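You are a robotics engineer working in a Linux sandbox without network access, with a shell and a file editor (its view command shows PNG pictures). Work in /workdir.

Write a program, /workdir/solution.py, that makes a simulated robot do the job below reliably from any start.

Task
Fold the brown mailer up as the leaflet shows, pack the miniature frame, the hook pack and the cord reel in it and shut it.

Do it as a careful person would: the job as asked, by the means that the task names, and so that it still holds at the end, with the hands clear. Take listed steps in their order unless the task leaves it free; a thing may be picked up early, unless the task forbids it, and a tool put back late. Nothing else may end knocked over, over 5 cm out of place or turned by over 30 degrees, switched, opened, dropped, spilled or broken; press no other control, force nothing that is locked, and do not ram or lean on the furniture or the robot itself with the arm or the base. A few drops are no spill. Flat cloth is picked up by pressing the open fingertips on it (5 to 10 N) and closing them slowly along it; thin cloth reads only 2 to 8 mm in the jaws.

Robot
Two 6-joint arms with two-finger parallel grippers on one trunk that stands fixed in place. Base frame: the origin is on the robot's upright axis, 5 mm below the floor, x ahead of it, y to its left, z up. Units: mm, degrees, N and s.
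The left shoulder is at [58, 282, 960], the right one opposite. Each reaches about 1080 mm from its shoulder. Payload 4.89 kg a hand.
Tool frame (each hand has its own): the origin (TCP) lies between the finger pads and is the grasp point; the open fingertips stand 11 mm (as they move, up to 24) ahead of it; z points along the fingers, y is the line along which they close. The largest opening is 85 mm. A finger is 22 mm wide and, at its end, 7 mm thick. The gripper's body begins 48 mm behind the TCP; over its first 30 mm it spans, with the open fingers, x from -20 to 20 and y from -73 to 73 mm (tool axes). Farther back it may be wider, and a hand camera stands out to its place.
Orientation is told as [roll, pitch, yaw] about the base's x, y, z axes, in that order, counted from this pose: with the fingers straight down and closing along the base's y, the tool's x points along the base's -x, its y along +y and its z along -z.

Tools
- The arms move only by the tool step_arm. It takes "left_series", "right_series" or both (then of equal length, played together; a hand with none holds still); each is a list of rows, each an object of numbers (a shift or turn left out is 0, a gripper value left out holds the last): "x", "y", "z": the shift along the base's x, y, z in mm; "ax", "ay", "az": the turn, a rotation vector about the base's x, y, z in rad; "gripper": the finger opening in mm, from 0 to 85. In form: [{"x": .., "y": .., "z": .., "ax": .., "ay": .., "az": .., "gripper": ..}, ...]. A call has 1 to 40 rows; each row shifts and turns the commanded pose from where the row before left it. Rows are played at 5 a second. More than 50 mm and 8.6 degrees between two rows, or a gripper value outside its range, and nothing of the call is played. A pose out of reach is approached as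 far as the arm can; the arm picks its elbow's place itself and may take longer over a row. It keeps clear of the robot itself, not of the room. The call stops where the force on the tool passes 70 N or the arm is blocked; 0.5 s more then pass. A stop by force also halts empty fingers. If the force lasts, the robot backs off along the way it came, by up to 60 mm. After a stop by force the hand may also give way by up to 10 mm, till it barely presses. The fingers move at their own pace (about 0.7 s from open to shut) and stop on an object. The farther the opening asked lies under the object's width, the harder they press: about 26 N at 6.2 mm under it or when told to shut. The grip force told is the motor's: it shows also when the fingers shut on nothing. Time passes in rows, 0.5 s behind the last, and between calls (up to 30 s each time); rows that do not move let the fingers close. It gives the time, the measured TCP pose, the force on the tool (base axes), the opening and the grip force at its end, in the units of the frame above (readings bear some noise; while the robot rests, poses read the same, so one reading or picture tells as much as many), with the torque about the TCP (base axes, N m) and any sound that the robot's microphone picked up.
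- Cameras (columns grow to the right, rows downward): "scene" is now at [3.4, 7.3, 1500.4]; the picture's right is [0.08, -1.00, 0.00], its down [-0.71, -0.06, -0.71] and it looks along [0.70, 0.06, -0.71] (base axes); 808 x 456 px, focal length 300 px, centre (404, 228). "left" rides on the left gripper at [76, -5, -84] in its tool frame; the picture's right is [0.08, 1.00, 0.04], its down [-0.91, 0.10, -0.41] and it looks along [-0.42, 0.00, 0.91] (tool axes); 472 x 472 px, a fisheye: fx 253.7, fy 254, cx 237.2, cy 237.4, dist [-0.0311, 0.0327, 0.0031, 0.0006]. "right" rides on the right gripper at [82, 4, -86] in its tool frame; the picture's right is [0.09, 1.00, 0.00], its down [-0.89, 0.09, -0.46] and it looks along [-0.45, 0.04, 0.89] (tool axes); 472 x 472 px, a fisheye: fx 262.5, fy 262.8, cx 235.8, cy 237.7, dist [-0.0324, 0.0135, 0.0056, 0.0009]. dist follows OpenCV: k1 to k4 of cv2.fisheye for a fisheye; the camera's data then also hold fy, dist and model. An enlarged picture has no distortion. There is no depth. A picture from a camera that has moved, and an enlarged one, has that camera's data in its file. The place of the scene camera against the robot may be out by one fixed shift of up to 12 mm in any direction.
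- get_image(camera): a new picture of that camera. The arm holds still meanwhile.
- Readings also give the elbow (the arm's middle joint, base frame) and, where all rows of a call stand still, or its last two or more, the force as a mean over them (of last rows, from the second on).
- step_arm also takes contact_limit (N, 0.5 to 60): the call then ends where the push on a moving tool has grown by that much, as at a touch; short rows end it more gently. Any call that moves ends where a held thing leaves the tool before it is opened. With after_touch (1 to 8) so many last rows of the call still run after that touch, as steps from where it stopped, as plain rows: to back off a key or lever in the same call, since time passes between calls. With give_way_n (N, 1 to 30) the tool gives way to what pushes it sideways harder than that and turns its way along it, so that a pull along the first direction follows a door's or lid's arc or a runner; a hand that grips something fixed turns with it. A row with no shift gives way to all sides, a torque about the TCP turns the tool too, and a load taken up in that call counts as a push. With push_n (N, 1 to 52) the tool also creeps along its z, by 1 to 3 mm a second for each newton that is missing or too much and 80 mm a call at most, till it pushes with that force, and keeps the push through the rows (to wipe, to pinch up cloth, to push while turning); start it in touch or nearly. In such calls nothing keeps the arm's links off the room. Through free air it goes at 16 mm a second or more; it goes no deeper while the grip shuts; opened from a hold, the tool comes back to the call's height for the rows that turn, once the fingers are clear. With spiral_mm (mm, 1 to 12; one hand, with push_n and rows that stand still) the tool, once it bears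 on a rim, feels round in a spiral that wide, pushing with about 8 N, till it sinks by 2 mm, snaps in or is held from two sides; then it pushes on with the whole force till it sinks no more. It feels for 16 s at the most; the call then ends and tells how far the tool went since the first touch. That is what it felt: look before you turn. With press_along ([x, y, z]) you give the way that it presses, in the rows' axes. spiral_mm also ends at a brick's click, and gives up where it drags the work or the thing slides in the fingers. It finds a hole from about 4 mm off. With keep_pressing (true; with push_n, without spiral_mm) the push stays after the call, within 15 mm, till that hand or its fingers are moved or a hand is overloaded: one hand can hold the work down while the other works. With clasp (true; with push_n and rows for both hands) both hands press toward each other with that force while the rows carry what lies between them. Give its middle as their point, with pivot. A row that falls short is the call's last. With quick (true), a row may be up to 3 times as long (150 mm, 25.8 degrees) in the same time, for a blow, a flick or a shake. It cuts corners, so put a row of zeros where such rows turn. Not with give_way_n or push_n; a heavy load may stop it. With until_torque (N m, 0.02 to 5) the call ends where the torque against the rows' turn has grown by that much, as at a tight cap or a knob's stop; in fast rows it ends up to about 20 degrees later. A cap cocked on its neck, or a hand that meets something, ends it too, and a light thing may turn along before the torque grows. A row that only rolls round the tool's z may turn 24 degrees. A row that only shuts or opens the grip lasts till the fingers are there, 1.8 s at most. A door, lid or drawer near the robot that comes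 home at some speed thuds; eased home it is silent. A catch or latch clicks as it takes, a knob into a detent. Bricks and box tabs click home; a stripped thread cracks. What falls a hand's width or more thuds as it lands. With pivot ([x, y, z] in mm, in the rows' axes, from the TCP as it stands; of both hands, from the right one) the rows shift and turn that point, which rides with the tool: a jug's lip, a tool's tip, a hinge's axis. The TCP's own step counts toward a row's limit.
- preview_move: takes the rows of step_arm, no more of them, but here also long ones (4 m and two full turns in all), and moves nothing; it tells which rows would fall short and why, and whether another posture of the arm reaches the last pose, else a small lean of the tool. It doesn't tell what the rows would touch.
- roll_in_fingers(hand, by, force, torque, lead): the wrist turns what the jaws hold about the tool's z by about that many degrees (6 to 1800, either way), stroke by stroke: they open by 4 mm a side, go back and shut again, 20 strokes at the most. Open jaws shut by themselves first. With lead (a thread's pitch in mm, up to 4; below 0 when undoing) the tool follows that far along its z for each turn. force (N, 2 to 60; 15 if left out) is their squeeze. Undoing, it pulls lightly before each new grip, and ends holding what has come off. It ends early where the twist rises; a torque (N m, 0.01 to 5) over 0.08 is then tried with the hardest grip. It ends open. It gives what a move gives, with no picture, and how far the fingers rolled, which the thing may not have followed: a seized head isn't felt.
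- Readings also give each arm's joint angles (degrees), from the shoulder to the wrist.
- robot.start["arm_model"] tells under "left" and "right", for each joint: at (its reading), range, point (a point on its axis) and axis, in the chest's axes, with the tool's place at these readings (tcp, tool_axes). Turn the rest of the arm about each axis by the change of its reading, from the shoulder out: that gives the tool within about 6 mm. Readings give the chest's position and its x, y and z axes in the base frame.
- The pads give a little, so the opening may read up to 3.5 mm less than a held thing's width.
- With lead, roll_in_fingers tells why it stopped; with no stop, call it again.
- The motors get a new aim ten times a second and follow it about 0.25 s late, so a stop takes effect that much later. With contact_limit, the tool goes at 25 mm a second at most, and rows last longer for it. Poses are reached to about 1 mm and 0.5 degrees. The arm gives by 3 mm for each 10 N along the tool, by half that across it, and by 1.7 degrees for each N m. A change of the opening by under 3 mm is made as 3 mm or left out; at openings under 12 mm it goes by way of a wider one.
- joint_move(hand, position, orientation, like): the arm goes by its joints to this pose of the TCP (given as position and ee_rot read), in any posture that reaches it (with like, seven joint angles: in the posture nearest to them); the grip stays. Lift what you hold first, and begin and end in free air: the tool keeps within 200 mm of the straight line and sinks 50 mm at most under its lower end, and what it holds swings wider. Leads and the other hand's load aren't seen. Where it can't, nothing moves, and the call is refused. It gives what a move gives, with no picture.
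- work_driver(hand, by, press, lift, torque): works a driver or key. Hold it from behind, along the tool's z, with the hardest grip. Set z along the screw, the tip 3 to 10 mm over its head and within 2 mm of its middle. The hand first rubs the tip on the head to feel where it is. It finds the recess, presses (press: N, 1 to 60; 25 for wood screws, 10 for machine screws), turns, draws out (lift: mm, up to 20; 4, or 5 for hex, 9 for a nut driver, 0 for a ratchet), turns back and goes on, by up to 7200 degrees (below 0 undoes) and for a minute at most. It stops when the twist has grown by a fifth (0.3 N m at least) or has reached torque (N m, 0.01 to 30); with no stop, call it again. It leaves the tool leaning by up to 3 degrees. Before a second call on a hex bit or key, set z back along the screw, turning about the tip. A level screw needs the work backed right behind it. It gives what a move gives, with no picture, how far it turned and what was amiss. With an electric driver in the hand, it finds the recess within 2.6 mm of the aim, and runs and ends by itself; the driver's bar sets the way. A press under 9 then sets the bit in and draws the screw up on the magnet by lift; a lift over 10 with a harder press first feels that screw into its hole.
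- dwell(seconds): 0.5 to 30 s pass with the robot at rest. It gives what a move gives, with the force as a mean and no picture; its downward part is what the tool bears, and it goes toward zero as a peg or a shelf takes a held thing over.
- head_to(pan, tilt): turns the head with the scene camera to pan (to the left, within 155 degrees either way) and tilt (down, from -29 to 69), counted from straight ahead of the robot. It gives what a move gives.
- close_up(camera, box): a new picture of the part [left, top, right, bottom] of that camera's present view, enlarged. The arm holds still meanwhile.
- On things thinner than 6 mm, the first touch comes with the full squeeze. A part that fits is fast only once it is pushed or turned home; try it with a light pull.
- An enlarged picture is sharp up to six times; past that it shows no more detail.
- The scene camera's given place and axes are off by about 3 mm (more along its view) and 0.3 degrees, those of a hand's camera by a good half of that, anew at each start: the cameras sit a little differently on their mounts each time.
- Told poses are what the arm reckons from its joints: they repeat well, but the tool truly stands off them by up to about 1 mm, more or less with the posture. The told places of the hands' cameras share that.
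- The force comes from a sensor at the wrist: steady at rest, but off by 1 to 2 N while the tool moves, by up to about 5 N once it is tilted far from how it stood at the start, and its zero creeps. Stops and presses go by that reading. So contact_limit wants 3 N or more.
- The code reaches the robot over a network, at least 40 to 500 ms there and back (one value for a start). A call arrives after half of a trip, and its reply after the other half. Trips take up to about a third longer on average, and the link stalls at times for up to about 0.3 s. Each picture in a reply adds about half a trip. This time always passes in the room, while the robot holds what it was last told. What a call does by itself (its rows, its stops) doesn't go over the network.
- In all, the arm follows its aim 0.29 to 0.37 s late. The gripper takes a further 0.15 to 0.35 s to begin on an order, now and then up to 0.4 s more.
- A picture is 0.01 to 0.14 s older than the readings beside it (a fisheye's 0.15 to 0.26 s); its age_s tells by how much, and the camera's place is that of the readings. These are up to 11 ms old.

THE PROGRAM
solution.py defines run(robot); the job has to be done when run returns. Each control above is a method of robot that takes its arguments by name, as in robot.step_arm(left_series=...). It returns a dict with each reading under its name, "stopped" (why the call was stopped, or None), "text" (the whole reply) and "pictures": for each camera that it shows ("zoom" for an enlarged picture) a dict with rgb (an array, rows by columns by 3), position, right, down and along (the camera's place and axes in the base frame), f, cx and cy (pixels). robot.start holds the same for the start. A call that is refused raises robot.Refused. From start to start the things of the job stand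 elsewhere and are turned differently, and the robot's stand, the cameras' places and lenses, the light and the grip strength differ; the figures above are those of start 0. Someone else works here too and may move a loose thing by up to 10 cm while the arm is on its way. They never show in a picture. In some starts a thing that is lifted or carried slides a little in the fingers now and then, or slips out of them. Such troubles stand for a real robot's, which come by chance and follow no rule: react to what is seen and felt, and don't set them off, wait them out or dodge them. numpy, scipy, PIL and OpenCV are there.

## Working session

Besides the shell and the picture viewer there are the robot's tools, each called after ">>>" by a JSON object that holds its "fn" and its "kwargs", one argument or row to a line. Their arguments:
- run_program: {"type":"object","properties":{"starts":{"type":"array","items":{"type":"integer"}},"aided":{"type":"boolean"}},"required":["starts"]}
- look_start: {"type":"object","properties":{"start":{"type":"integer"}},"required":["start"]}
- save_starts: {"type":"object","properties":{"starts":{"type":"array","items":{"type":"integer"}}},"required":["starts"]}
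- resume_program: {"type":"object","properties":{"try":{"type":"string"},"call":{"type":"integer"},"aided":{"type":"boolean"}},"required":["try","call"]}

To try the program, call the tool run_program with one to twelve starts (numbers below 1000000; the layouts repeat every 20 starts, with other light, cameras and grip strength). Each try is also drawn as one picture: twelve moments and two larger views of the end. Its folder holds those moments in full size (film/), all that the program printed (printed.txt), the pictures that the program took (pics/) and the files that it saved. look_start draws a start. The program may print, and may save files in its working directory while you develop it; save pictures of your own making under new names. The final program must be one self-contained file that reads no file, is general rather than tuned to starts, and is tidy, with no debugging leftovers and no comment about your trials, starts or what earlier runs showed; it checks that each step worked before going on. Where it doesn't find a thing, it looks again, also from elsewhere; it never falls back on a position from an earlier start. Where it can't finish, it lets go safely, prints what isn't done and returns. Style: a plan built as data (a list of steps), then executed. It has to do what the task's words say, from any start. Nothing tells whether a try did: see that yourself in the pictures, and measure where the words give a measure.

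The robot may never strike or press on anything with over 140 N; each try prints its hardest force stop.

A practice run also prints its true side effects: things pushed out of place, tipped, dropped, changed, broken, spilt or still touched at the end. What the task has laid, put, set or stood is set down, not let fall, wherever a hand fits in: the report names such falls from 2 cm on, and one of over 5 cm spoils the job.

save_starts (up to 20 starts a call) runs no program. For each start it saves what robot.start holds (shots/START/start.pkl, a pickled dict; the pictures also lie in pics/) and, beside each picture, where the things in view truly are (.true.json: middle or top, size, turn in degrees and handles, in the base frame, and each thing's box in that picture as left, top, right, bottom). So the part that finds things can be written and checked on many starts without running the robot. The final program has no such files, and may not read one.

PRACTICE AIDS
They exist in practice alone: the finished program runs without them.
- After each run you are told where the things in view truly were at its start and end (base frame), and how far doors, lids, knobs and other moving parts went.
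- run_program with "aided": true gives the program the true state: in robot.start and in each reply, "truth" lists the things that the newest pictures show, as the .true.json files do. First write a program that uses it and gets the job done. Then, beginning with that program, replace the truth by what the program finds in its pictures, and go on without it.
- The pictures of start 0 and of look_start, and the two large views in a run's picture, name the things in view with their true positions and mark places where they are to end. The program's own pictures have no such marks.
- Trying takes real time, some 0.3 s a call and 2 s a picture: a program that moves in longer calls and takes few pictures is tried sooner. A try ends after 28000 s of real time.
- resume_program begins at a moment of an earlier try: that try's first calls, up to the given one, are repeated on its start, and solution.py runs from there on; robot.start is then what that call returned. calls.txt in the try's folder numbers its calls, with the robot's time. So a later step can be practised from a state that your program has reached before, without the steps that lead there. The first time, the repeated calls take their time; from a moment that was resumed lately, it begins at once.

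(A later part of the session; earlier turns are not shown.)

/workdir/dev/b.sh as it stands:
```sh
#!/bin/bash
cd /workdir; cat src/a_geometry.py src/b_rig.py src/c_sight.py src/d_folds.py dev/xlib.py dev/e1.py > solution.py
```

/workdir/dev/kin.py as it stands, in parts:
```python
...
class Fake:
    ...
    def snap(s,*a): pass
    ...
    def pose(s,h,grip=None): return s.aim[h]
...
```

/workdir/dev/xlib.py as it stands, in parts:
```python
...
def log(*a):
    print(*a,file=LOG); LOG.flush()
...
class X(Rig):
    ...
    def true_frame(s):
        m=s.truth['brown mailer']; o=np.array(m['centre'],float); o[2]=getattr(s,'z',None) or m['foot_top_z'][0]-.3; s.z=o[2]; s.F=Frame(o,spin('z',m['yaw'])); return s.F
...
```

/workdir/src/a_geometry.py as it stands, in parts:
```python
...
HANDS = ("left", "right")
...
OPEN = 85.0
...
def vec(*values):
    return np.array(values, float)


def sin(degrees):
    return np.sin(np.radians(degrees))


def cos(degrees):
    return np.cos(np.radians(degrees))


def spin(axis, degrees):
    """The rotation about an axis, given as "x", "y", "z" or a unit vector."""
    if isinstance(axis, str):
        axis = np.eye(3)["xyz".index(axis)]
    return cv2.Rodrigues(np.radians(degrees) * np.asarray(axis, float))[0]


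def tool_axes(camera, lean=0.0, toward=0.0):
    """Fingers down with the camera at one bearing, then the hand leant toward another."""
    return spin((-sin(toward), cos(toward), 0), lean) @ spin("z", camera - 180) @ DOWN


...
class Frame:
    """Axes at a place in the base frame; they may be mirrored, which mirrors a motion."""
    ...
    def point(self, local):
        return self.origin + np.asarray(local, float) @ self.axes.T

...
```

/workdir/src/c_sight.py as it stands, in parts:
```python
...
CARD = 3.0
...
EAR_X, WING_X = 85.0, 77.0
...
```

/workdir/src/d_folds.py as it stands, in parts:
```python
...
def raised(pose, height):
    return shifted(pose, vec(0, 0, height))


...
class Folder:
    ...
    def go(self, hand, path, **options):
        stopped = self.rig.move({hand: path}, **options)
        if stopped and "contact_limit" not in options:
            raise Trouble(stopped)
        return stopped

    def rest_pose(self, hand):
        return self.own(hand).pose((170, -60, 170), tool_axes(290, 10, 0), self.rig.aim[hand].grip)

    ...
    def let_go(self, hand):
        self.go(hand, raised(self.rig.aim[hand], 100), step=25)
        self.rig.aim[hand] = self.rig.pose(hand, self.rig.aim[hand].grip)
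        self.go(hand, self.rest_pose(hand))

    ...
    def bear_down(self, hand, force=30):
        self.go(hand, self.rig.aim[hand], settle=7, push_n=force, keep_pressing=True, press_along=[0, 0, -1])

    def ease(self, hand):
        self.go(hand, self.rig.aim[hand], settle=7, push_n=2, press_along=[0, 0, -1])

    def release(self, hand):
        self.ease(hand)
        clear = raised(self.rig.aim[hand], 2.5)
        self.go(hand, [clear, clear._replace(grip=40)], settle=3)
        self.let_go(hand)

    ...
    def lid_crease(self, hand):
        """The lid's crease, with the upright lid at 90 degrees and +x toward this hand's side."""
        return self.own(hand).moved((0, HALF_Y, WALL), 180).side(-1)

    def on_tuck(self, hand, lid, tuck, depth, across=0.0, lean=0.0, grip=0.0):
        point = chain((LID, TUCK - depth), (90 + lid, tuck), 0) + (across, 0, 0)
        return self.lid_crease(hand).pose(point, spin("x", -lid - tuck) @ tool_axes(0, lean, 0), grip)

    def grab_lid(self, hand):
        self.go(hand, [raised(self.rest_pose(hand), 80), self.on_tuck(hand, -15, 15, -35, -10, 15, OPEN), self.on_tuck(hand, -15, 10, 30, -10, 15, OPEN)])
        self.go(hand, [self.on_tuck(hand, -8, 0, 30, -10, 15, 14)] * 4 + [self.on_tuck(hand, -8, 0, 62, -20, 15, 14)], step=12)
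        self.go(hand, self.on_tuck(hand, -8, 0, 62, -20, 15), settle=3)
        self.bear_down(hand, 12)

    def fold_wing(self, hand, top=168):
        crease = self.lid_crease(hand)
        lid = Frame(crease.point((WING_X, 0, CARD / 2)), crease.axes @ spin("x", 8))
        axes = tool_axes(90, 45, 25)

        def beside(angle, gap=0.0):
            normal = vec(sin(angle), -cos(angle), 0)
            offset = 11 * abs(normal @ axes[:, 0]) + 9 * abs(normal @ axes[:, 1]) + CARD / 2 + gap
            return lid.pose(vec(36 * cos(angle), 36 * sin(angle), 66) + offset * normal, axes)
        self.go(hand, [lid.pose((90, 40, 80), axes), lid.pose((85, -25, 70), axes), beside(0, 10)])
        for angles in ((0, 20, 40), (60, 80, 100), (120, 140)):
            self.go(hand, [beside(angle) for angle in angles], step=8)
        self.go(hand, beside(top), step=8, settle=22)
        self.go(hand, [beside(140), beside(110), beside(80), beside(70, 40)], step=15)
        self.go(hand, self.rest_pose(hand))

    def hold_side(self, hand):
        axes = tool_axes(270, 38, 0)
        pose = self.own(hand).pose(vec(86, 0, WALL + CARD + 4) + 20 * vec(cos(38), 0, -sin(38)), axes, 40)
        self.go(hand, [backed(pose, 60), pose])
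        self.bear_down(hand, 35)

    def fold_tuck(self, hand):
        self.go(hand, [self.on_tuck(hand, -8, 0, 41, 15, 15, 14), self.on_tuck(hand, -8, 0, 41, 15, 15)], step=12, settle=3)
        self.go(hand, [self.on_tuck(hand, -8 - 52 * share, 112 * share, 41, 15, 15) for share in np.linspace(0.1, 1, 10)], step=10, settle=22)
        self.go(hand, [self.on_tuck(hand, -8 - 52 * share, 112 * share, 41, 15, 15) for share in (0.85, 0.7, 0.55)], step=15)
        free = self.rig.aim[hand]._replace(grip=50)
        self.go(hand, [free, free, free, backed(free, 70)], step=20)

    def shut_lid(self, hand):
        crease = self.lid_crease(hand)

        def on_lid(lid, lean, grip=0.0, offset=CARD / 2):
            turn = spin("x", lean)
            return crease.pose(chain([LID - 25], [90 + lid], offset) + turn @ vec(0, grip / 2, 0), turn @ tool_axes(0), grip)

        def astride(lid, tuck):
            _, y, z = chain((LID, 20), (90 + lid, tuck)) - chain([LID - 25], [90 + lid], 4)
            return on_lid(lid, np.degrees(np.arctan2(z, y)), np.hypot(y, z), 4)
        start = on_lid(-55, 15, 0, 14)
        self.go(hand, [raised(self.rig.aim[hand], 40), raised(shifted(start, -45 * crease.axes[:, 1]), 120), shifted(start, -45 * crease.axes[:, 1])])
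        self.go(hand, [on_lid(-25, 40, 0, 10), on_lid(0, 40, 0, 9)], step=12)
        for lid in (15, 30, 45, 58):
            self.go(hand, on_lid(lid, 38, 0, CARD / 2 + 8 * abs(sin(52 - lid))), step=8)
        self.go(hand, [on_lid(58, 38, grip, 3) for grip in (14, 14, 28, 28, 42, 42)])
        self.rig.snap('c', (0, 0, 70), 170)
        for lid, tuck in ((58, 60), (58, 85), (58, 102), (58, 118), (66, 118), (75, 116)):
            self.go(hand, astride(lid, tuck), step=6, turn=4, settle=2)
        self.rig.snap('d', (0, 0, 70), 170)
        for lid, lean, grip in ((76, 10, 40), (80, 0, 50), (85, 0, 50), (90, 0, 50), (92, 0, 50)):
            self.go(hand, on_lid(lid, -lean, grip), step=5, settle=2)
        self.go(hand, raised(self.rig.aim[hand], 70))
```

```bash
cd /workdir && cat dev/place.py dev/kin.py dev/arm.py
```

```text
from kin import *
TAB=pickle.load(open('/workdir/dev/tables.pkl','rb'))
def table(n):
    t=TAB[n]; a,b,rel=[(TAB[n][k]+TAB[n+20][k])/2 for k in('a','b','rel')]
    return at(*t['m'][:2],t['yaw']-rel,t['m'][2]-2).moved((-a,-b,0)),a,b,rel
def segd(P,A,B):
    d=B-A; t=np.clip(((P-A)*d).sum(-1)/(d*d).sum(-1),0,1); return np.linalg.norm(P-A-t[...,None]*d,axis=-1)
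def solve(h,C,Rr):
    sg=1 if h=='left' else -1; B=np.array([60,420.*sg,960]); z=Rr[:,:,2]; w=C-242*z; r=w-B; rho=np.maximum(np.hypot(r[:,0],r[:,1]),135)
    az=np.arctan2(r[:,1],r[:,0])+sg*np.arcsin(134/rho); d=np.c_[np.cos(az),np.sin(az),0*az]; n=sg*np.c_[d[:,1],-d[:,0],0*az]
    f=np.cross(n,z)*sg; fn=np.linalg.norm(f,axis=1); f/=fn[:,None]; p5=w-100*f; p4=p5-127*n
    X=((p4-B)*d).sum(1); Z=p4[:,2]-960; D=np.hypot(X,Z); Dc=np.clip(D,50,816)
    el=np.arctan2(Z,X)+np.arccos((425**2+Dc**2-392**2)/(2*425*Dc)); s=B+138*n; e=s+425*(np.cos(el)[:,None]*d+np.sin(el)[:,None]*[0,0,1])
    m={'far':810-D,'near':D-125,'j6':3*(172-np.degrees(np.arccos(np.clip(-(Rr[:,:,0]*f).sum(1),-1,1)))),'sing':3*(np.degrees(np.arcsin(fn))-15)}
    m['self']=np.min([segd(p5-10*f,s,e)-130,segd(p5-10*f,s+20*n,s-100*n)-140,segd(p4,B+(0,0,20),B-(0,0,150))-145],0)
    bd=lambda P,r:np.hypot(np.maximum(P[:,0]-170,0),np.maximum(P[:,2]-797,0))-r-15
    m['bench']=np.min([bd(p5-10*f,40),bd(p4-20*n,40),bd(C-120*z,45),bd(C-100*z+84*Rr[:,:,0],26),bd(C-60*z,65)],0)
    return m,np.stack([p4,p5,w,w+80*z,(p4+p5)/2,.75*p4+.25*(e-131*n)],1)
def arrays(rec,pick):
    rec=[r for r in rec if pick(r)]
    return {h:(np.array([tcp_of(p[h]) for _,_,p in rec]),np.array([p[h].axes for _,_,p in rec])) for h in HANDS},[t for _,t,_ in rec]
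def mirror(A):
    X=np.diag([-1.,1,1]); Y=np.diag([1.,-1,1]); return {o:(A[0][h][0]@X,X@A[0][h][1]@Y) for h,o in(HANDS,HANDS[::-1])},[t+'*' for t in A[1]]
def margin(A,F,all=False):
    out=[]; P={}
    for h in HANDS:
        m,P[h]=solve(h,F.point(A[0][h][0]),F.axes@A[0][h][1]); out+=[(round(v.min()),h[0]+'.'+k,A[1][v.argmin()]) for k,v in m.items()]
    v=np.linalg.norm(P[L][:,:,None]-P[R][:,None],axis=-1).min((1,2))-95; out.append((round(v.min()),'arms',A[1][v.argmin()]))
    return sorted(out) if all else min(out)
if __name__=='__main__':
    rec=record(seq)
    back=arrays(rec,lambda r:r[1][:-2] in('drag','raise_back','set_back')); front=arrays(rec,lambda r:r[1][:-2] in('raise_front',))
    tray=arrays(rec,lambda r:r[0]==1); wings=arrays(rec,lambda r:'wing' in r[1] or 'grab_lid' in r[1]); shut=arrays(rec,lambda r:r[1][:-2] in('fold_tuck','shut_lid'))
    for n in range(20):
        T,a,b,rel=table(n); print(n,round(a),round(rel),end=' ')
        def best(As,As_,bs,rels): return max((margin(A,T.moved((a_,b_,0),r)),a_,b_,r) for A in As for a_ in As_ for b_ in bs for r in rels)
        for nm,q in(('back',best([back,mirror(back)],[round(a)],[85],[round(rel)])),('front',best([front,mirror(front)],[round(a)],[85],[round(rel)])),
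            ('tray',best([tray],range(130,260,30),range(100,200,30),range(-40,31,10))),('wing',best([wings],range(130,260,30),range(100,200,30),range(-40,31,10))),('shut',best([shut,mirror(shut)],range(130,260,30),range(100,200,30),range(-40,31,10)))):
            print('|',nm,q[0][0],q[0][1],q[0][2][-1] if nm in('back','front','shut') else '',*(q[1:] if nm not in('back','front') else ()),end=' ')
        print()
"""record the poses of the fold steps in the mailer frame; check them offline at any mailer pose"""
import sys,inspect; sys.path.insert(0,'/workdir/dev')
from arm import *
G={}
for f in('a_geometry','b_rig','c_sight','d_folds'): exec(open(f'/workdir/src/{f}.py').read(),G)
globals().update({k:v for k,v in G.items() if k[0]!='_'})
class Fake:
    def __init__(s): s.rec=[]; s.k=0; s.rng=np.random.default_rng(0); s.phase=None
    def snap(s,*a): pass
    def force(s,h): s.k+=1; return [1,0,-1][s.k%3]*vec(0,4,3)
    def width(s,h): return 3.
    def pose(s,h,grip=None): return s.aim[h]
    def move(s,paths,**o):
        for h,path in paths.items():
            for p in [path] if isinstance(path,Pose) else path:
                a=s.aim[h]; rv=Ro.from_matrix(p.axes@a.axes.T).as_rotvec(); n=1+int(max(np.linalg.norm(p.tip-a.tip)/30,np.linalg.norm(rv)/0.2))
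                for k in range(1,n+1):
                    s.aim[h]=Pose(a.tip+(p.tip-a.tip)*k/n,Ro.from_rotvec(rv*k/n).as_matrix()@a.axes,p.grip); s.rec.append((s.phase,s.tag,dict(s.aim)))
        return 'touch' if 'contact_limit' in o else None
def record(seq):
    G['log']=lambda *a:None
    r=Fake(); j=Folder(r); j.box=Frame(np.zeros(3),np.eye(3)); j.feel=lambda *a:3.; r.aim={h:Pose(np.zeros(3),DOWN,85.) for h in HANDS}; r.aim={h:j.rest_pose(h) for h in HANDS}
    for ph,name,*a in seq(j):
        r.phase=ph; r.tag=name+'_'+a[0][0]+(str(a[1]) if len(a)>1 and isinstance(a[1],int) else ''); getattr(j,name)(*a)
    out=[]; last=None
    for ph,t,p in r.rec:
        if last is None or any(np.linalg.norm(p[h].tip-last[h].tip)>12 or abs(p[h].axes-last[h].axes).max()>.08 or abs(p[h].grip-last[h].grip)>20 for h in HANDS): out.append((ph,t,p)); last=p
    return out
def check(rec,frames,extra=None):
    """per tag: least gaps (minus what the robot wants)"""
    A={h:Arm(h) for h in HANDS}; res={}; S={}; seen={}
    for a in A.values(): a.ik(a.tcp,a.T)
    for ph,tag,P in rec:
        F=frames[ph]; r=res.setdefault(tag,{})
        def put(k,v): r[k]=min(r.get(k,999),round(float(v)))
        for h,a in A.items():
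            if seen.get(h)==(id(P[h]),ph): continue
            seen[h]=(id(P[h]),ph); p=F.pose(*P[h]); c0,R0=a.c,a.R; rv=Ro.from_matrix(p.axes@R0.T).as_rotvec(); n=1+int(np.linalg.norm(rv)/.5)
            for k in range(1,n+1): e=a.ik(c0+(tcp_of(p)-c0)*k/n,Ro.from_rotvec(rv*k/n).as_matrix()@R0)
            s=S[h]=a.spheres(p.grip)
            put('ik',50-10*e); put('j%d'%(a.margin().argmin()+1),a.margin().min()); put('sing',abs(a.q[4])-12)
            put('self',min(gap(s[4],s[1])-40,gap(s[3],s[0])-40,gap(s[5],s[2])-35)); put('bench',min(boxgap(s[i],(-300,-600,0),(170,600,797)) for i in(3,4,5))-15)
            put('table',(s[5][-5:,2]-s[5][-5:,3]).min()-F.origin[2])
            if extra:
                for k,v in extra(np.vstack([s[i] for i in(2,3,4,5)])).items(): put(k,v)
        put('hands',gap(S['left'][5],S['right'][5])); put('arms',min(gap(np.vstack([S[a][i] for i in(2,3,4)]),np.vstack([S[b][i] for i in(2,3,4,5)])) for a,b in(HANDS,HANDS[::-1]))-10)
    return res
def bad(res,lim=3): return '; '.join(t+' '+','.join(f'{k}{v}' for k,v in r.items() if v<lim) for t,r in res.items() if min(r.values())<lim)
def at(x,y,yaw,z=740): return Frame((x,y,z),spin('z',yaw))
L,R=HANDS
def seq(j):
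    return [(0,'drag',R,j.box.pose((0,-25,9),tool_axes(0,32,270)),np.zeros(3)),(0,'raise_back',L),(0,'set_back',L),(0,'let_go',R),(0,'hold',L,j.box.pose((-30,8,9),tool_axes(270,20,180))),(0,'raise_front',R),(0,'go',R,j.rest_pose(R)),(0,'let_go',L),
      (1,'grab',L),(1,'fold_ear',R,-1),(1,'fold_ear',R,1),(1,'go',R,j.rest_pose(R)),(1,'release',L),(1,'grab',R),(1,'fold_ear',L,-1),(1,'fold_ear',L,1),(1,'right_walls',L),(1,'raise_side',L,R),(1,'roll_side',L),(1,'release',R),(1,'grab',L),(1,'raise_side',R,L),(1,'roll_side',R),(1,'release',L),
      (2,'grab_lid',L),(2,'fold_wing',R),(2,'release',L),(2,'grab_lid',R),(2,'fold_wing',L),(2,'hold_side',L),(2,'fold_tuck',R),(2,'shut_lid',R)]
import json,glob
def truth(n):
    return {t['name']:t for f in glob.glob(f'/workdir/shots/{n}/pics/*.true.json') for t in json.load(open(f))['things']}
if __name__=='__main__':
    rec=record(seq)
    for n in map(int,sys.argv[1:]):
        m=truth(n)['brown mailer']; F=at(*m['centre'][:2],m['yaw'],m['centre'][2]-2)
        print(n,m['centre'][:2],m['yaw'],bad(check(rec,[F.moved((0,-40,0)),F.moved((-20,25,0)),F.moved((-20,25,0))])))
"""offline UR5e pair model: FK, IK by continuation, spheres for collision"""
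import pickle,numpy as np,cv2
from scipy.spatial.transform import Rotation as Ro
M=pickle.load(open('/workdir/shots/2/start.pkl','rb'))['arm_model']; J=[0,1,3,4,5,6]
def rod(a,t):
    K=np.array([[0,-a[2],a[1]],[a[2],0,-a[0]],[-a[1],a[0],0]]); return np.eye(3)+np.sin(t)*K+(1-np.cos(t))*K@K
def seg(a,b,r,d=25):
    n=int(np.linalg.norm(b-a)/d)+2; return [np.r_[a+(b-a)*t,r] for t in np.linspace(0,1,n)]
def reach(g): return np.sqrt(57.5**2-(g/2-5.5)**2)-33
def hand_spheres(g):
    v=lambda *a:np.array(a,float); S=[]; t=reach(g)
    for s in(-1,1):
        for x in(-7,0,7): S+=seg(v(x,s*(g/2+4),t-4),v(x,s*(g/2+4),t-36),4,8)
        for x in(-6,6): S+=seg(v(x,s*(g/2+9),t-30),v(x,s*(g/2+24),t-51),7.5,10)+seg(v(x,s*(g/2+24),t-51),v(x,s*56,-84),7.5,12)
        for x in(-13,0,13): S+=seg(v(x,s*(g/2+8),t-45),v(x,s*13,-78),6.5,12)
    S+=seg(v(0,-22,-68),v(0,22,-68),20,11)+seg(v(0,0,-108),v(0,0,-160),40,13)
    S+=[v(84,0,-100,26),v(60,0,-115,20),v(-40,-10,-78,16),v(-40,10,-78,16),v(-40,0,-100,16)]
    return np.array(S)
class Arm:
    def __init__(s,h):
        m=M[h]; s.h=h; s.at=np.array(m['at'])[J]; s.ax=np.array(m['axis'])[J]; s.ax/=np.linalg.norm(s.ax,axis=1)[:,None]; s.p=np.array(m['point'])[J]+(0,0,960); s.rng=np.array(m['range'])[J]
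        s.tcp=np.array(m['tcp'])+(0,0,960); s.T=np.array(m['tool_axes']).T; s.q=s.at.copy()
        p=s.p; out=(p[0]-p[1])/138; e=p[2]-out*131; w=p[5]+(0,0,100); f=(w-p[4])/100
        s.sph={1:np.array(seg(p[1],e,50)+seg(p[1]-out*20,p[1]+out*100,60)),2:np.array(seg(p[2]-out*20,p[2]-out*140,55)+seg(p[2],p[3],38)),
               3:np.array(seg(p[3]+out*20,p[3]-out*120,40)),4:np.array(seg(p[4]-f*10,w+f*10,40)+seg(w+(0,0,20),w-(0,0,60),40)),0:np.array(seg(p[0]+(0,0,20),p[0]-(0,0,150),60))}
        s.hs={}
    def fk(s,q):
        R=np.eye(3); t=np.zeros(3); L=[]; A=[]; P=[]
        for i in range(6):
            A.append(R@s.ax[i]); P.append(R@s.p[i]+t); r=rod(s.ax[i],np.radians(q[i]-s.at[i])); t=t+R@(s.p[i]-r@s.p[i]); R=R@r; L.append((R,t))
        s.L=L; s.A=np.array(A); s.P=np.array(P); return R@s.tcp+t,R@s.T
    def ik(s,p,T):
        q=s.q.copy()
        for k in range(25):
            c,R=s.fk(q); e=np.r_[p-c,200*cv2.Rodrigues(T@R.T)[0].ravel()]
            if np.linalg.norm(e)<1: break
            Jm=np.c_[np.cross(s.A,c-s.P),200*s.A].T
            dq=np.degrees(np.linalg.solve(Jm.T@Jm+25*np.eye(6),Jm.T@e)); q+=dq*min(1,25/abs(dq).max())
        s.q=q; s.c,s.R=c,R; return np.linalg.norm(e)
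    def margin(s): return np.minimum(s.q-s.rng[:,0],s.rng[:,1]-s.q)
    def spheres(s,g):
        g=int(round(g/5)*5)
        if g not in s.hs: s.hs[g]=hand_spheres(g)
        o={k:np.c_[v[:,:3]@s.L[k][0].T+s.L[k][1],v[:,3]] for k,v in s.sph.items()}; v=s.hs[g]; o[5]=np.c_[v[:,:3]@s.R.T+s.c,v[:,3]]; return o
from scipy.spatial.distance import cdist
def gap(a,b): return (cdist(a[:,:3],b[:,:3])-a[:,3:]-b[:,3]).min()
def boxgap(S,lo,hi):
    d=np.maximum(np.array(lo)-S[:,:3],S[:,:3]-np.array(hi)); return (np.where(d.max(1)>0,np.linalg.norm(np.maximum(d,0),axis=1),d.max(1))-S[:,3]).min()
```

```bash
cd /workdir && cat dev/t_find.py dev/m.py dev/orthos.py; ls runs | tail -5; ls runs/035_start2; cat runs/035_start2/log.txt | cut -c1-200
```

```text
from kin import *
import time
out={}
for n in range(40):
    m=truth(n)['brown mailer']; S=pickle.load(open(f'/workdir/shots/{n}/start.pkl','rb'))['pictures']
    V={c:View(p,table_tint(p['rgb'])) for c,p in S.items()}; t=time.time()
    s,q=find_blank(V['scene'],740); c=find_corner([V['scene']],s); t1=time.time()
    s2,q2=fit_mailer([V['left'],V['right']],s,dict(x=8,y=8,z=8,yaw=2),5)
    err=lambda s:np.round([s['x']-m['centre'][0],s['y']-m['centre'][1],s['z']-m['foot_top_z'][0],s['yaw']-m['yaw']],1).tolist()
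    loc=standing(c).local(standing(s).origin); out[n]=dict(m=m['centre'],yaw=m['yaw'],a=loc[0],b=loc[1],rel=s['yaw']-c['yaw'])
    if n<20 or abs(np.array(err(s2))).max()>3 or abs(out[n]['b']-out[n-20]['b'])>5: print(n,np.round(err(s)).astype(int),err(s2),round(q2,2),'| a,b',loc[:2].round(),'rel',round(s['yaw']-c['yaw']),'table',round(c['yaw']),np.round([c['x'],c['y']]))
print(t1-t,time.time()-t1); pickle.dump(out,open('/workdir/dev/tables.pkl','wb'))
#!/usr/bin/env python3
"""montage: m.py [-c cols] [-s scale] files... -> dev/m.png (names relative to the last run allowed)"""
import sys,glob,os,cv2,numpy as np
a=sys.argv[1:]; cols=2; sc=1.0
while a and a[0] in('-c','-s'):
    if a[0]=='-c': cols=int(a[1])
    else: sc=float(a[1])
    a=a[2:]
last=sorted(glob.glob('/workdir/runs/*'))[-1]
fs=[]
for f in a: fs+=sorted(glob.glob(f)) or sorted(glob.glob(last+'/'+f+'.png'))
ims=[]
for f in fs:
    im=cv2.resize(cv2.imread(f),None,fx=sc,fy=sc,interpolation=cv2.INTER_AREA)
    im=(255*(im/255.)**0.75).astype('u1')
    cv2.putText(im,(os.path.basename(os.path.dirname(f))[-9:]+'/' if len(set(map(os.path.dirname,fs)))>1 else '')+os.path.basename(f)[:-4],(3,14),0,0.5,(0,255,255),1); ims.append(im)
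h=max(i.shape[0] for i in ims); w=max(i.shape[1] for i in ims); cols=min(cols,len(ims))
W=np.zeros((h*((len(ims)+cols-1)//cols),w*cols,3),'u1')
for k,i in enumerate(ims): W[k//cols*h:k//cols*h+i.shape[0],k%cols*w:k%cols*w+i.shape[1]]=i
cv2.imwrite('/workdir/dev/m.png',W)
import json,glob,pickle,numpy as np,cv2,sys
tiles=[]
for s in map(int,sys.argv[1:]):
    T={}
    for f in glob.glob(f'shots/{s}/pics/*.true.json'):
        for t in json.load(open(f))['things']: T[t['name']]=t
    p=pickle.load(open(f'shots/{s}/start.pkl','rb'))['pictures']['scene']; c=np.array(T['brown mailer']['centre']); a=np.radians(T['brown mailer']['yaw'])
    V,U=np.meshgrid(np.arange(560,-240,-2.5),np.arange(-420,530,2.5),indexing='ij')
    P=c+np.stack([U*np.cos(a)-V*np.sin(a),U*np.sin(a)+V*np.cos(a),0*U],-1)-p['position']; z=P@p['along']
    o=cv2.remap(p['rgb'][:,:,::-1].copy(),(p['f']*(P@p['right'])/z+p['cx']).astype('f4'),(p['f']*(P@p['down'])/z+p['cy']).astype('f4'),cv2.INTER_LINEAR)
    o=cv2.convertScaleAbs(o,alpha=1.3); cv2.putText(o,f"{s} y{T['brown mailer']['yaw']:.0f} {c[:2].astype(int)}",(3,16),0,0.5,(0,255,255),1)
    for u in range(-400,501,100):
        for v in range(-200,501,100): cv2.circle(o,(int((u+420)/2.5),int((560-v)/2.5)),1+(u==0 and v==0),(0,0,255),-1)
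    tiles.append(o)
cv2.imwrite('dev/m.png',np.vstack([np.hstack(tiles[i:i+5]) for i in range(0,len(tiles),5)]))
031_start2
032_start2
033_start2
034_start2
035_start2
a.png
b.png
calls.txt
film
film.png
log.txt
pics
printed.txt
solution.py
[1] grab_lid L(9 87 181|1 0 1|85) B=89 lid=-21 tuck=-3 eRF=90 eRB=90 oR=90 tL=90 tR=91 iL=90 iR=88 wL=1 box(0 0 2 y-66 t0) 
[2] grab_lid L(20 71 151|1 0 1|14) lid=-18 box(0 -21 2 y-66 t0) 
[3] grab_lid L(20 70 153|1 -1 4|4) lid=-14 tuck=8 box(0 -17 4 y-67 t2) 
[4] bear_down L(20 71 153|0 -1 12|4) 
[5] fold_wing R(121 89 118|20 0 0|0) B=90 lid=-16 box(-5 2 2 y-67 t0) 
[6] fold_wing R(115 54 122|4 1 0|0) wR=34 box(-3 2 2 y-68 t0) 
[7] fold_wing R(80 28 126|2 -1 -1|0) F=90 wR=89 
[8] fold_wing R(58 33 125|3 -1 -1|0) wR=120 
[9] fold_wing R(45 46 123|2 -2 0|0) wR=148 
[10] fold_wing R(139 50 122|1 0 -1|0) wR=85 
[11] fold_wing R(170 -60 170|0 0 0|0) 
[12] ease L(19 86 154|1 0 3|4) lid=-13 tuck=4 box(0 8 2 y-67 t0) 
[13] release L(18 86 156|1 0 0|40) lid=-18 tuck=2 
[14] let_go L(18 86 256|1 1 -1|40) lid=-20 
[15] let_go L(-170 -59 171|1 0 1|40) eLF=90 oL=90 
[16] grab_lid R(-9 86 180|0 -1 0|85) 
[17] grab_lid R(-19 68 151|0 -1 0|14) lid=-19 box(0 -22 2 y-67 t0) 
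[18] grab_lid R(-19 68 152|0 -2 4|4) lid=-15 tuck=7 box(1 -16 2 y-66 t0) 
[19] bear_down R(-19 68 152|0 -1 12|4) 
[20] fold_wing L(-113 89 118|-1 0 1|0) wL=8 
[21] fold_wing L(-115 55 122|-1 1 1|0) wL=43 
[22] fold_wing L(-80 30 126|-1 0 1|0) wL=93 
[23] fold_wing L(-58 34 125|-1 -1 1|0) wL=126 
[24] fold_wing L(-44 47 124|0 -2 1|0) wL=154 
[25] fold_wing L(-139 51 123|1 -1 1|0) wL=89 
[26] fold_wing L(-170 -59 171|1 0 0|0) 
[28] snap 
[29] ease R(-19 84 153|0 -1 3|4) lid=-13 tuck=5 box(-1 5 2 y-66 t0) 
[30] main R(-18 85 153|0 -1 0|14) lid=-16 tuck=2 box(-1 3 2 y-66 t0) 
[31] hold_side L(-102 1 49|0 0 1|40) box(1 -1 2 y-67 t0) 
[32] bear_down L(-101 1 41|-1 -5 35|43) oL=90 tL=92 
[33] fold_tuck R(14 73 171|1 -1 1|3) lid=-9 tuck=1 iL=88 
[34] fold_tuck R(14 145 117|1 3 3|3) B=88 lid=-56 tuck=110 tL=93 
[35] fold_tuck R(14 118 150|-2 2 2|3) B=90 lid=-37 tuck=62 
[36] fold_tuck R(33 90 211|1 0 0|50) lid=-31 
[37] snap 
[38] shut_lid R(6 160 218|0 -2 0|0) ['right hand out of reach, approached as far as the arm can: row 6 (row 6: the arm']
TROUBLE out of reach
```

```bash
cd /workdir && sed -i 's/np.arcsin(fn)/np.arcsin(np.clip(fn,0,1))/' dev/place.py && time python3 dev/place.py
```

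```text
0 314 -14 | back -38 l.far l | front 68 arms r | tray 51 arms  250 190 -30 | wing 106 r.sing  250 100 -10 | shut 119 l.sing * 160 160 -20 
1 193 -17 | back 82 arms l | front 68 arms r | tray 51 arms  220 190 -30 | wing 101 l.sing  190 160 -40 | shut 118 r.sing * 190 160 -20 
2 185 -21 | back 58 l.far l | front 68 arms r | tray 51 arms  250 190 -20 | wing 101 l.sing  220 190 -40 | shut 118 r.sing * 190 130 -20 
3 233 -7 | back -5 l.far l | front 68 arms r | tray 51 arms  190 100 -20 | wing 119 r.sing  220 100 10 | shut 116 l.sing * 130 130 -10 
4 255 18 | back 67 r.self r | front 32 r.self r | tray 51 arms  250 190 -10 | wing 101 l.sing  250 190 -40 | shut 118 l.sing * 190 130 -10 
5 289 7 | back -14 l.far l | front 68 arms r | tray 51 arms  250 190 -30 | wing 106 r.sing  190 100 -10 | shut 98 l.sing * 130 160 0 
6 221 -3 | back 42 r.self r | front -11 r.self r | tray 51 arms  220 190 -30 | wing 119 l.self  250 130 20 | shut 118 r.sing * 160 160 -20 
7 280 22 | back 57 r.j6 r | front 68 arms r | tray 51 arms  250 190 -30 | wing 100 r.sing  190 190 -40 | shut 118 r.sing * 190 190 -20 
8 272 -2 | back -12 r.far * | front 39 r.self r | tray 51 arms  250 190 -30 | wing 125 arms  190 130 20 | shut 113 l.sing r 130 100 -40 
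9 259 11 | back 32 r.self r | front 7 r.self r | tray 51 arms  250 190 -30 | wing 123 r.far  250 160 20 | shut 118 l.sing * 160 160 -20 
10 255 -27 | back 82 arms * | front 60 l.self * | tray 51 arms  250 190 30 | wing 125 arms  160 130 -40 | shut 113 r.sing * 250 130 30 
11 317 22 | back 82 arms l | front 68 arms r | tray 51 arms  250 190 -40 | wing 93 l.self  250 130 -40 | shut 118 r.sing * 250 130 -20 
12 278 0 | back 82 arms l | front 68 arms r | tray 51 arms  250 190 -20 | wing 101 l.sing  220 190 -40 | shut 118 r.sing * 190 130 -20 
13 262 -7 | back -32 r.far * | front 68 arms * | tray 51 arms  130 190 0 | wing 116 l.sing  130 100 -30 | shut 103 l.far * 160 100 30 
14 249 -16 | back -37 r.far * | front 50 r.self r | tray 51 arms  250 190 -20 | wing 118 l.self  220 100 20 | shut 117 l.sing * 130 130 -10 
15 326 3 | back -12 l.far l | front 68 arms r | tray 51 arms  250 190 -30 | wing 121 r.sing  220 100 10 | shut 116 l.sing * 130 160 -10 
16 226 -19 | back 61 l.bench * | front 18 l.bench * | tray 51 arms  250 190 0 | wing 105 r.self  130 190 -40 | shut 118 l.sing * 250 190 30 
17 311 27 | back 29 r.j6 r | front 68 arms r | tray 51 arms  250 190 -40 | wing 99 r.sing  250 190 -40 | shut 118 l.sing * 220 100 -30 
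18 195 -26 | back 73 r.far * | front 37 arms * | tray 51 arms  220 160 -30 | wing 125 arms  220 130 10 | shut 113 l.sing r 160 190 -40 
19 270 19 | back 34 r.j6 r | front 68 arms r | tray 51 arms  250 190 -30 | wing 125 arms  190 100 10 | shut 114 l.sing * 130 190 -10 
real	0m7.693s
user	0m7.769s
sys	0m0.056s
```

```bash
cd /workdir && python3 dev/m.py -c 2 a b
```

```text
(no output)
```

View /workdir/dev/m.png

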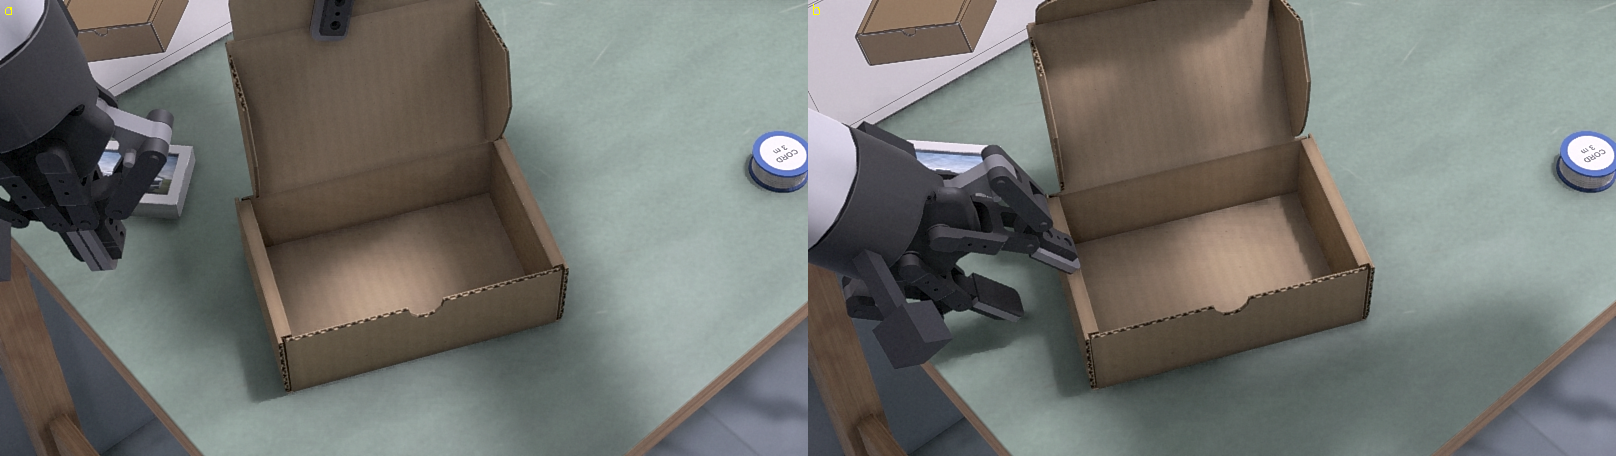

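```bash
cd /workdir && python3 dev/orthos.py 0 1 2 3 4 5 6 7 8 9 10 11 12 13 14 15 16 17 18 19
```

```text
(no output)
```

View /workdir/dev/m.png

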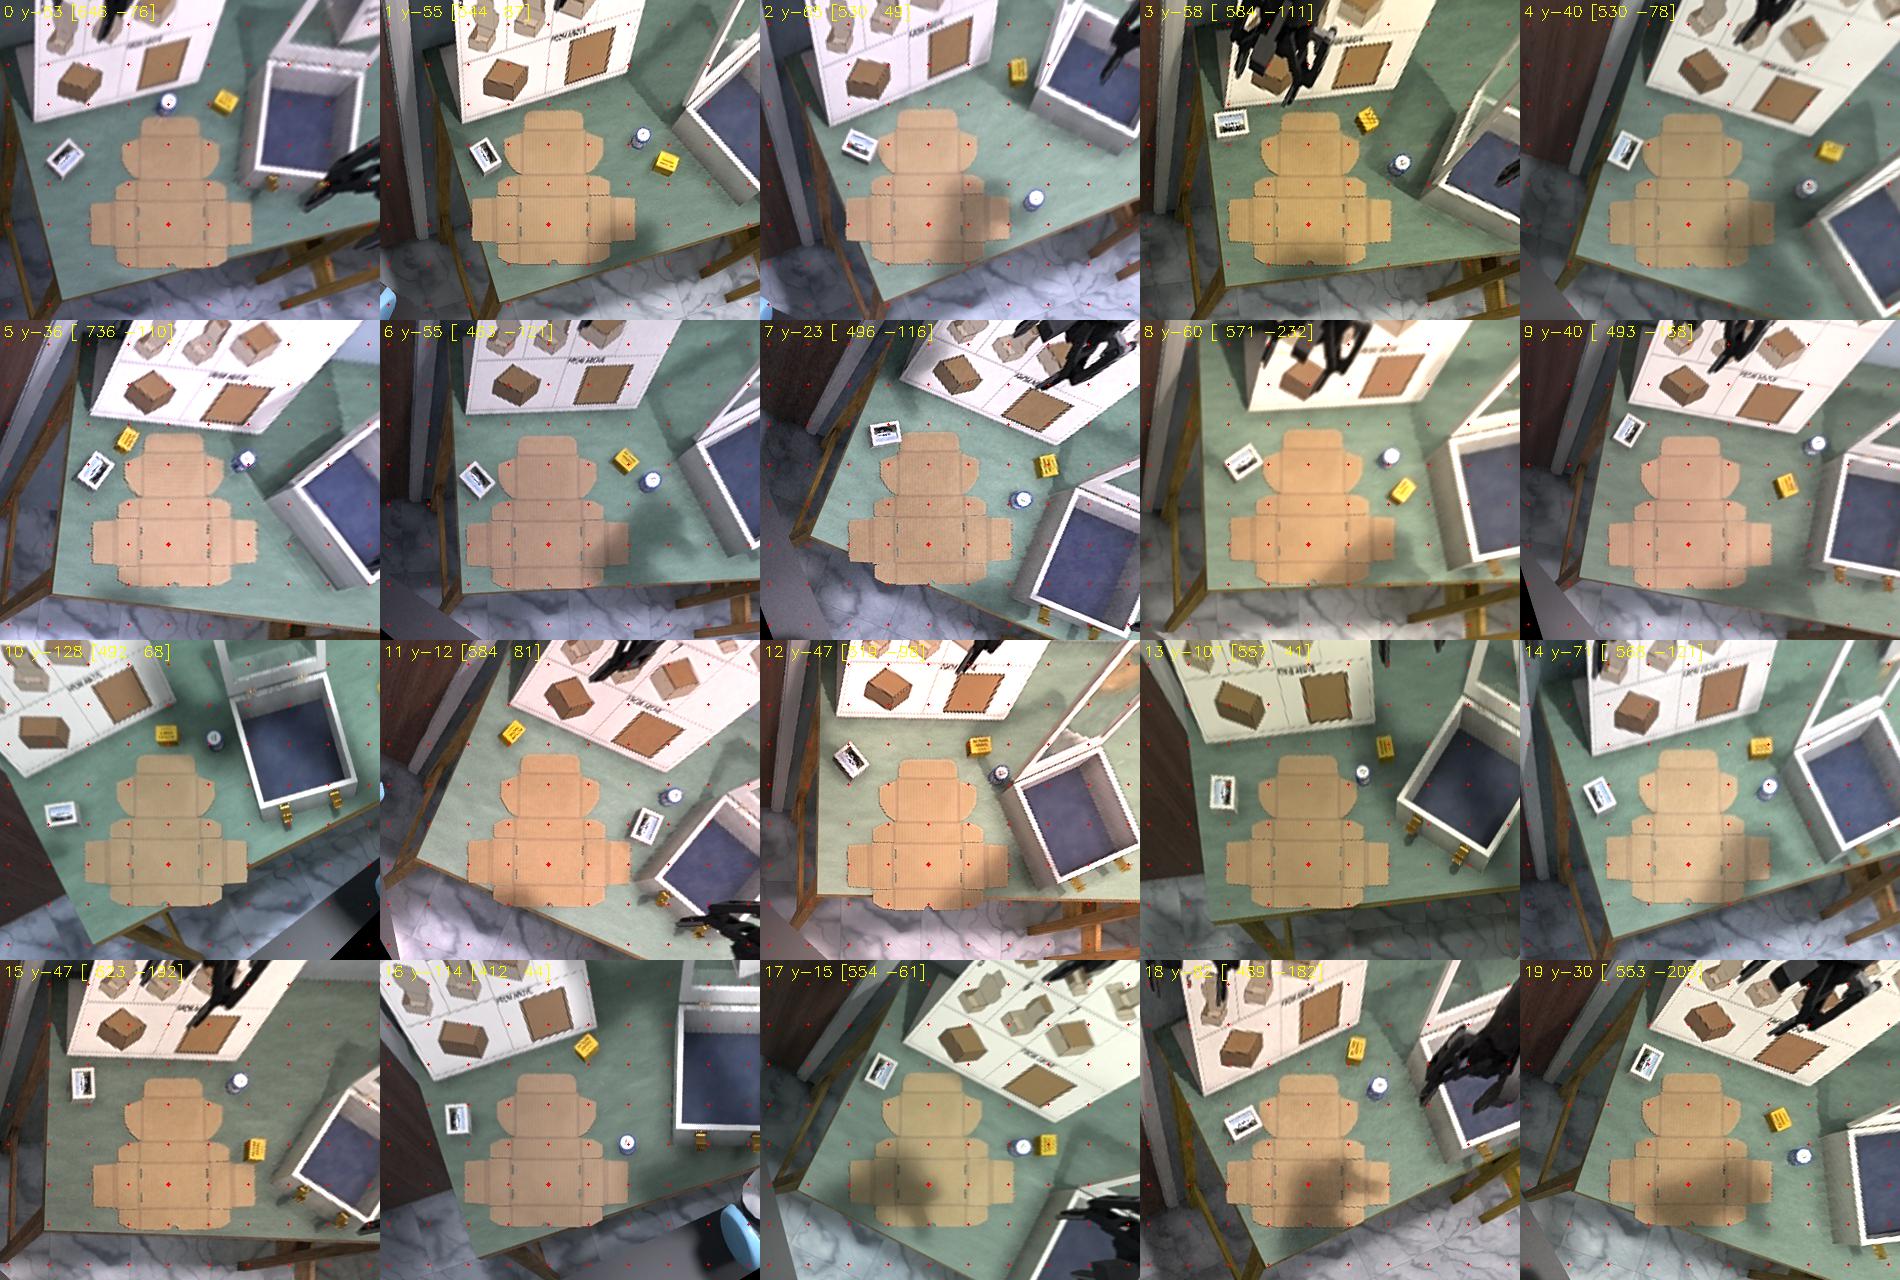

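```bash
cd /workdir && python3 - <<'E'
import re
s=open('src/d_folds.py').read()
a=s.index('    def grab_lid'); b=s.index('    def hold_side')
s=s[:a]+'''    def grab_lid(self, hand):
        self.go(hand, [raised(self.rest_pose(hand), 80), self.on_tuck(hand, -18, 18, -35, -10, 15, OPEN), self.on_tuck(hand, -18, 10, 30, -10, 15, OPEN)])
        self.go(hand, [self.on_tuck(hand, -18, 0, 30, -10, 15, 14)] * 4 + [self.on_tuck(hand, -18, 0, 62, -20, 15, 14)], step=12)
        self.go(hand, self.on_tuck(hand, -18, 0, 62, -20, 15), settle=3)
        self.bear_down(hand, 8)

    def fold_wing(self, hand, top=172):
        crease = self.lid_crease(hand)
        lid = Frame(crease.point((WING_X, 0, CARD / 2)), crease.axes @ spin("x", 18))
        axes = spin("x", -10) @ tool_axes(90, 45, 25)

        def beside(angle, gap=0.0):
            normal = vec(sin(angle), -cos(angle), 0)
            offset = 11 * abs(normal @ axes[:, 0]) + 9 * abs(normal @ axes[:, 1]) + CARD / 2 + gap
            return lid.pose(vec(36 * cos(angle), 36 * sin(angle), 66) + offset * normal, axes)
        self.go(hand, [lid.pose((90, 40, 80), axes), lid.pose((85, -28, 70), axes), beside(0, 14)])
        self.go(hand, [beside(angle) for angle in np.linspace(0, top, 9)], step=8, settle=25)
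        self.go(hand, [beside(140), beside(110), beside(80), beside(70, 40)], step=15)
        self.go(hand, self.rest_pose(hand))

'''+s[b:]
a=s.index('    def fold_tuck'); b=s.index('    def shut_lid')
s=s[:a]+s[a:b].replace('-8 - 52','-18 - 42').replace('-8, 0','-18, 0')+s[b:]
open('src/d_folds.py','w').write(s)
E
cat > dev/e1.py <<'E'
def main(robot):
    x=X(robot); j=Folder(x); R,L=HANDS
    def loc(): j.box=x.true_frame()
    loc(); log(j.box.origin)
    j.grab_lid(L); loc(); j.fold_wing(R); j.release(L); loc()
    j.grab_lid(R); loc(); j.fold_wing(L); j.ease(R); j.go(R,x.aim[R]._replace(grip=14),settle=3); loc()
    j.hold_side(L); loc(); j.fold_tuck(R); x.snap('b',(0,0,70),200); loc(); j.shut_lid(R); j.let_go(L); x.snap('e',(0,0,40),170)
E
dev/b.sh
```

```text
(no output)
```

>>> {"fn": "resume_program", "kwargs": {
  "try": "034_start2",
  "call": 124,
  "aided": true
}}

```text
start 2: the program ran to its end; ended at 484 s after 56 calls; force stops 0; side effects: none; picture: runs/036_start2/film.png
truly, at the start (base frame, mm): brown mailer middle [530.0, 49.0, 751.0], turned -65.0 degrees; miniature frame middle [613.0, 271.0, 757.0], turned -90.0 degrees; brown mailer inside top [534.0, 51.0, 752.0], turned -65.0 degrees; hook pack middle [934.0, -1.0, 758.0], turned -151.0 degrees; cord reel middle [673.0, -167.0, 758.0], turned 129.0 degrees; light switch rocker middle [902.0, 379.0, 1202.0], turned to 7.0 degrees (shut -7.0, open 7.0); brown mailer right inner wall middle [605.0, -109.0, 751.0], turned to 0.0 degrees (shut 90.0, open 0.0); brown mailer right wall top middle [592.0, -82.0, 751.0], turned to 0.0 degrees (shut 90.0, open 0.0); mailer leaflet middle [852.0, 287.0, 882.0], turned -43.0 degrees; brown mailer right outer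 wall middle [579.0, -55.0, 751.0], turned to -0.0 degrees (shut 90.0, open 0.0); brown mailer right back ear middle [651.0, -16.0, 751.0], turned to 0.0 degrees (shut 90.0, open 0.0); brown mailer right front ear middle [503.0, -85.0, 751.0], turned to -0.0 degrees (shut 90.0, open 0.0); brown mailer left lid wing middle [639.0, 206.0, 751.0], turned to 0.0 degrees (shut 90.0, open 0.0); brown mailer right lid wing middle [721.0, 32.0, 751.0], turned to 0.0 degrees (shut 90.0, open 0.0); brown mailer left back ear middle [557.0, 183.0, 751.0], turned to 0.0 degrees (shut 90.0, open 0.0); door lever middle [626.0, 685.0, 1030.0], turned to -0.0 degrees (shut 0.0, open 40.0)
truly, at the end (base frame, mm): brown mailer middle [569.0, 92.0, 751.0], turned -66.0 degrees; miniature frame middle [614.0, 271.0, 757.0], turned -89.0 degrees; brown mailer inside top [573.0, 94.0, 752.0], turned -66.0 degrees; hook pack middle [934.0, -1.0, 758.0], turned -151.0 degrees; cord reel middle [673.0, -167.0, 758.0], turned 129.0 degrees; brown mailer lid middle [570.0, 93.0, 802.0], turned to 91.4 degrees (shut 90.0, open 0.0); brown mailer front wall middle [517.0, 70.0, 777.0], turned to 89.4 degrees (shut 90.0, open 0.0); brown mailer tuck flap middle [520.0, 71.0, 776.0], turned to 88.1 degrees (shut 90.0, open 0.0); brown mailer right wall top middle [603.0, 14.0, 804.0], turned to 92.6 degrees (shut 90.0, open 0.0); brown mailer left wall top middle [535.0, 170.0, 804.0], turned to 89.5 degrees (shut 90.0, open 0.0); brown mailer right lid wing middle [599.0, 25.0, 783.0], turned to 99.9 degrees (shut 90.0, open 0.0); brown mailer left lid wing middle [540.0, 160.0, 783.0], turned to 99.0 degrees (shut 90.0, open 0.0); brown mailer left front ear middle [506.0, 158.0, 776.0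], turned to 89.5 degrees (shut 90.0, open 0.0); brown mailer left inner wall middle [537.0, 167.0, 778.0], turned to 89.8 degrees (shut 90.0, open 0.0); brown mailer right inner wall middle [602.0, 18.0, 778.0], turned to 86.6 degrees (shut 90.0, open 0.0); brown mailer right outer wall middle [605.0, 11.0, 778.0], turned to 89.5 degrees (shut 90.0, open 0.0)
truly, parts that move: light switch rocker turns from -7 (shut) to 7 (open) degrees: 7 at the start, 7 to 7 on the way, 7 at the end; brown mailer right inner wall turns from 90 (shut) to 0 (open) degrees: 0 at the start, 0 to 88 on the way, 86.6 at the end; brown mailer right wall top turns from 90 (shut) to 0 (open) degrees: 0 at the start, 0 to 93.9 on the way, 92.6 at the end; brown mailer right outer wall turns from 90 (shut) to 0 (open) degrees: -0 at the start, -0 to 90.5 on the way, 89.5 at the end; brown mailer right back ear turns from 90 (shut) to 0 (open) degrees: 0 at the start, 0 to 0 on the way, 0 at the end; brown mailer right front ear turns from 90 (shut) to 0 (open) degrees: -0 at the start, -0 to -0 on the way, -0 at the end; brown mailer left lid wing turns from 90 (shut) to 0 (open) degrees: 0 at the start, 0 to 168.8 on the way, 99 at the end; brown mailer right lid wing turns from 90 (shut) to 0 (open) degrees: 0 at the start, 0 to 170.1 on the way, 99.9 at the end
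```

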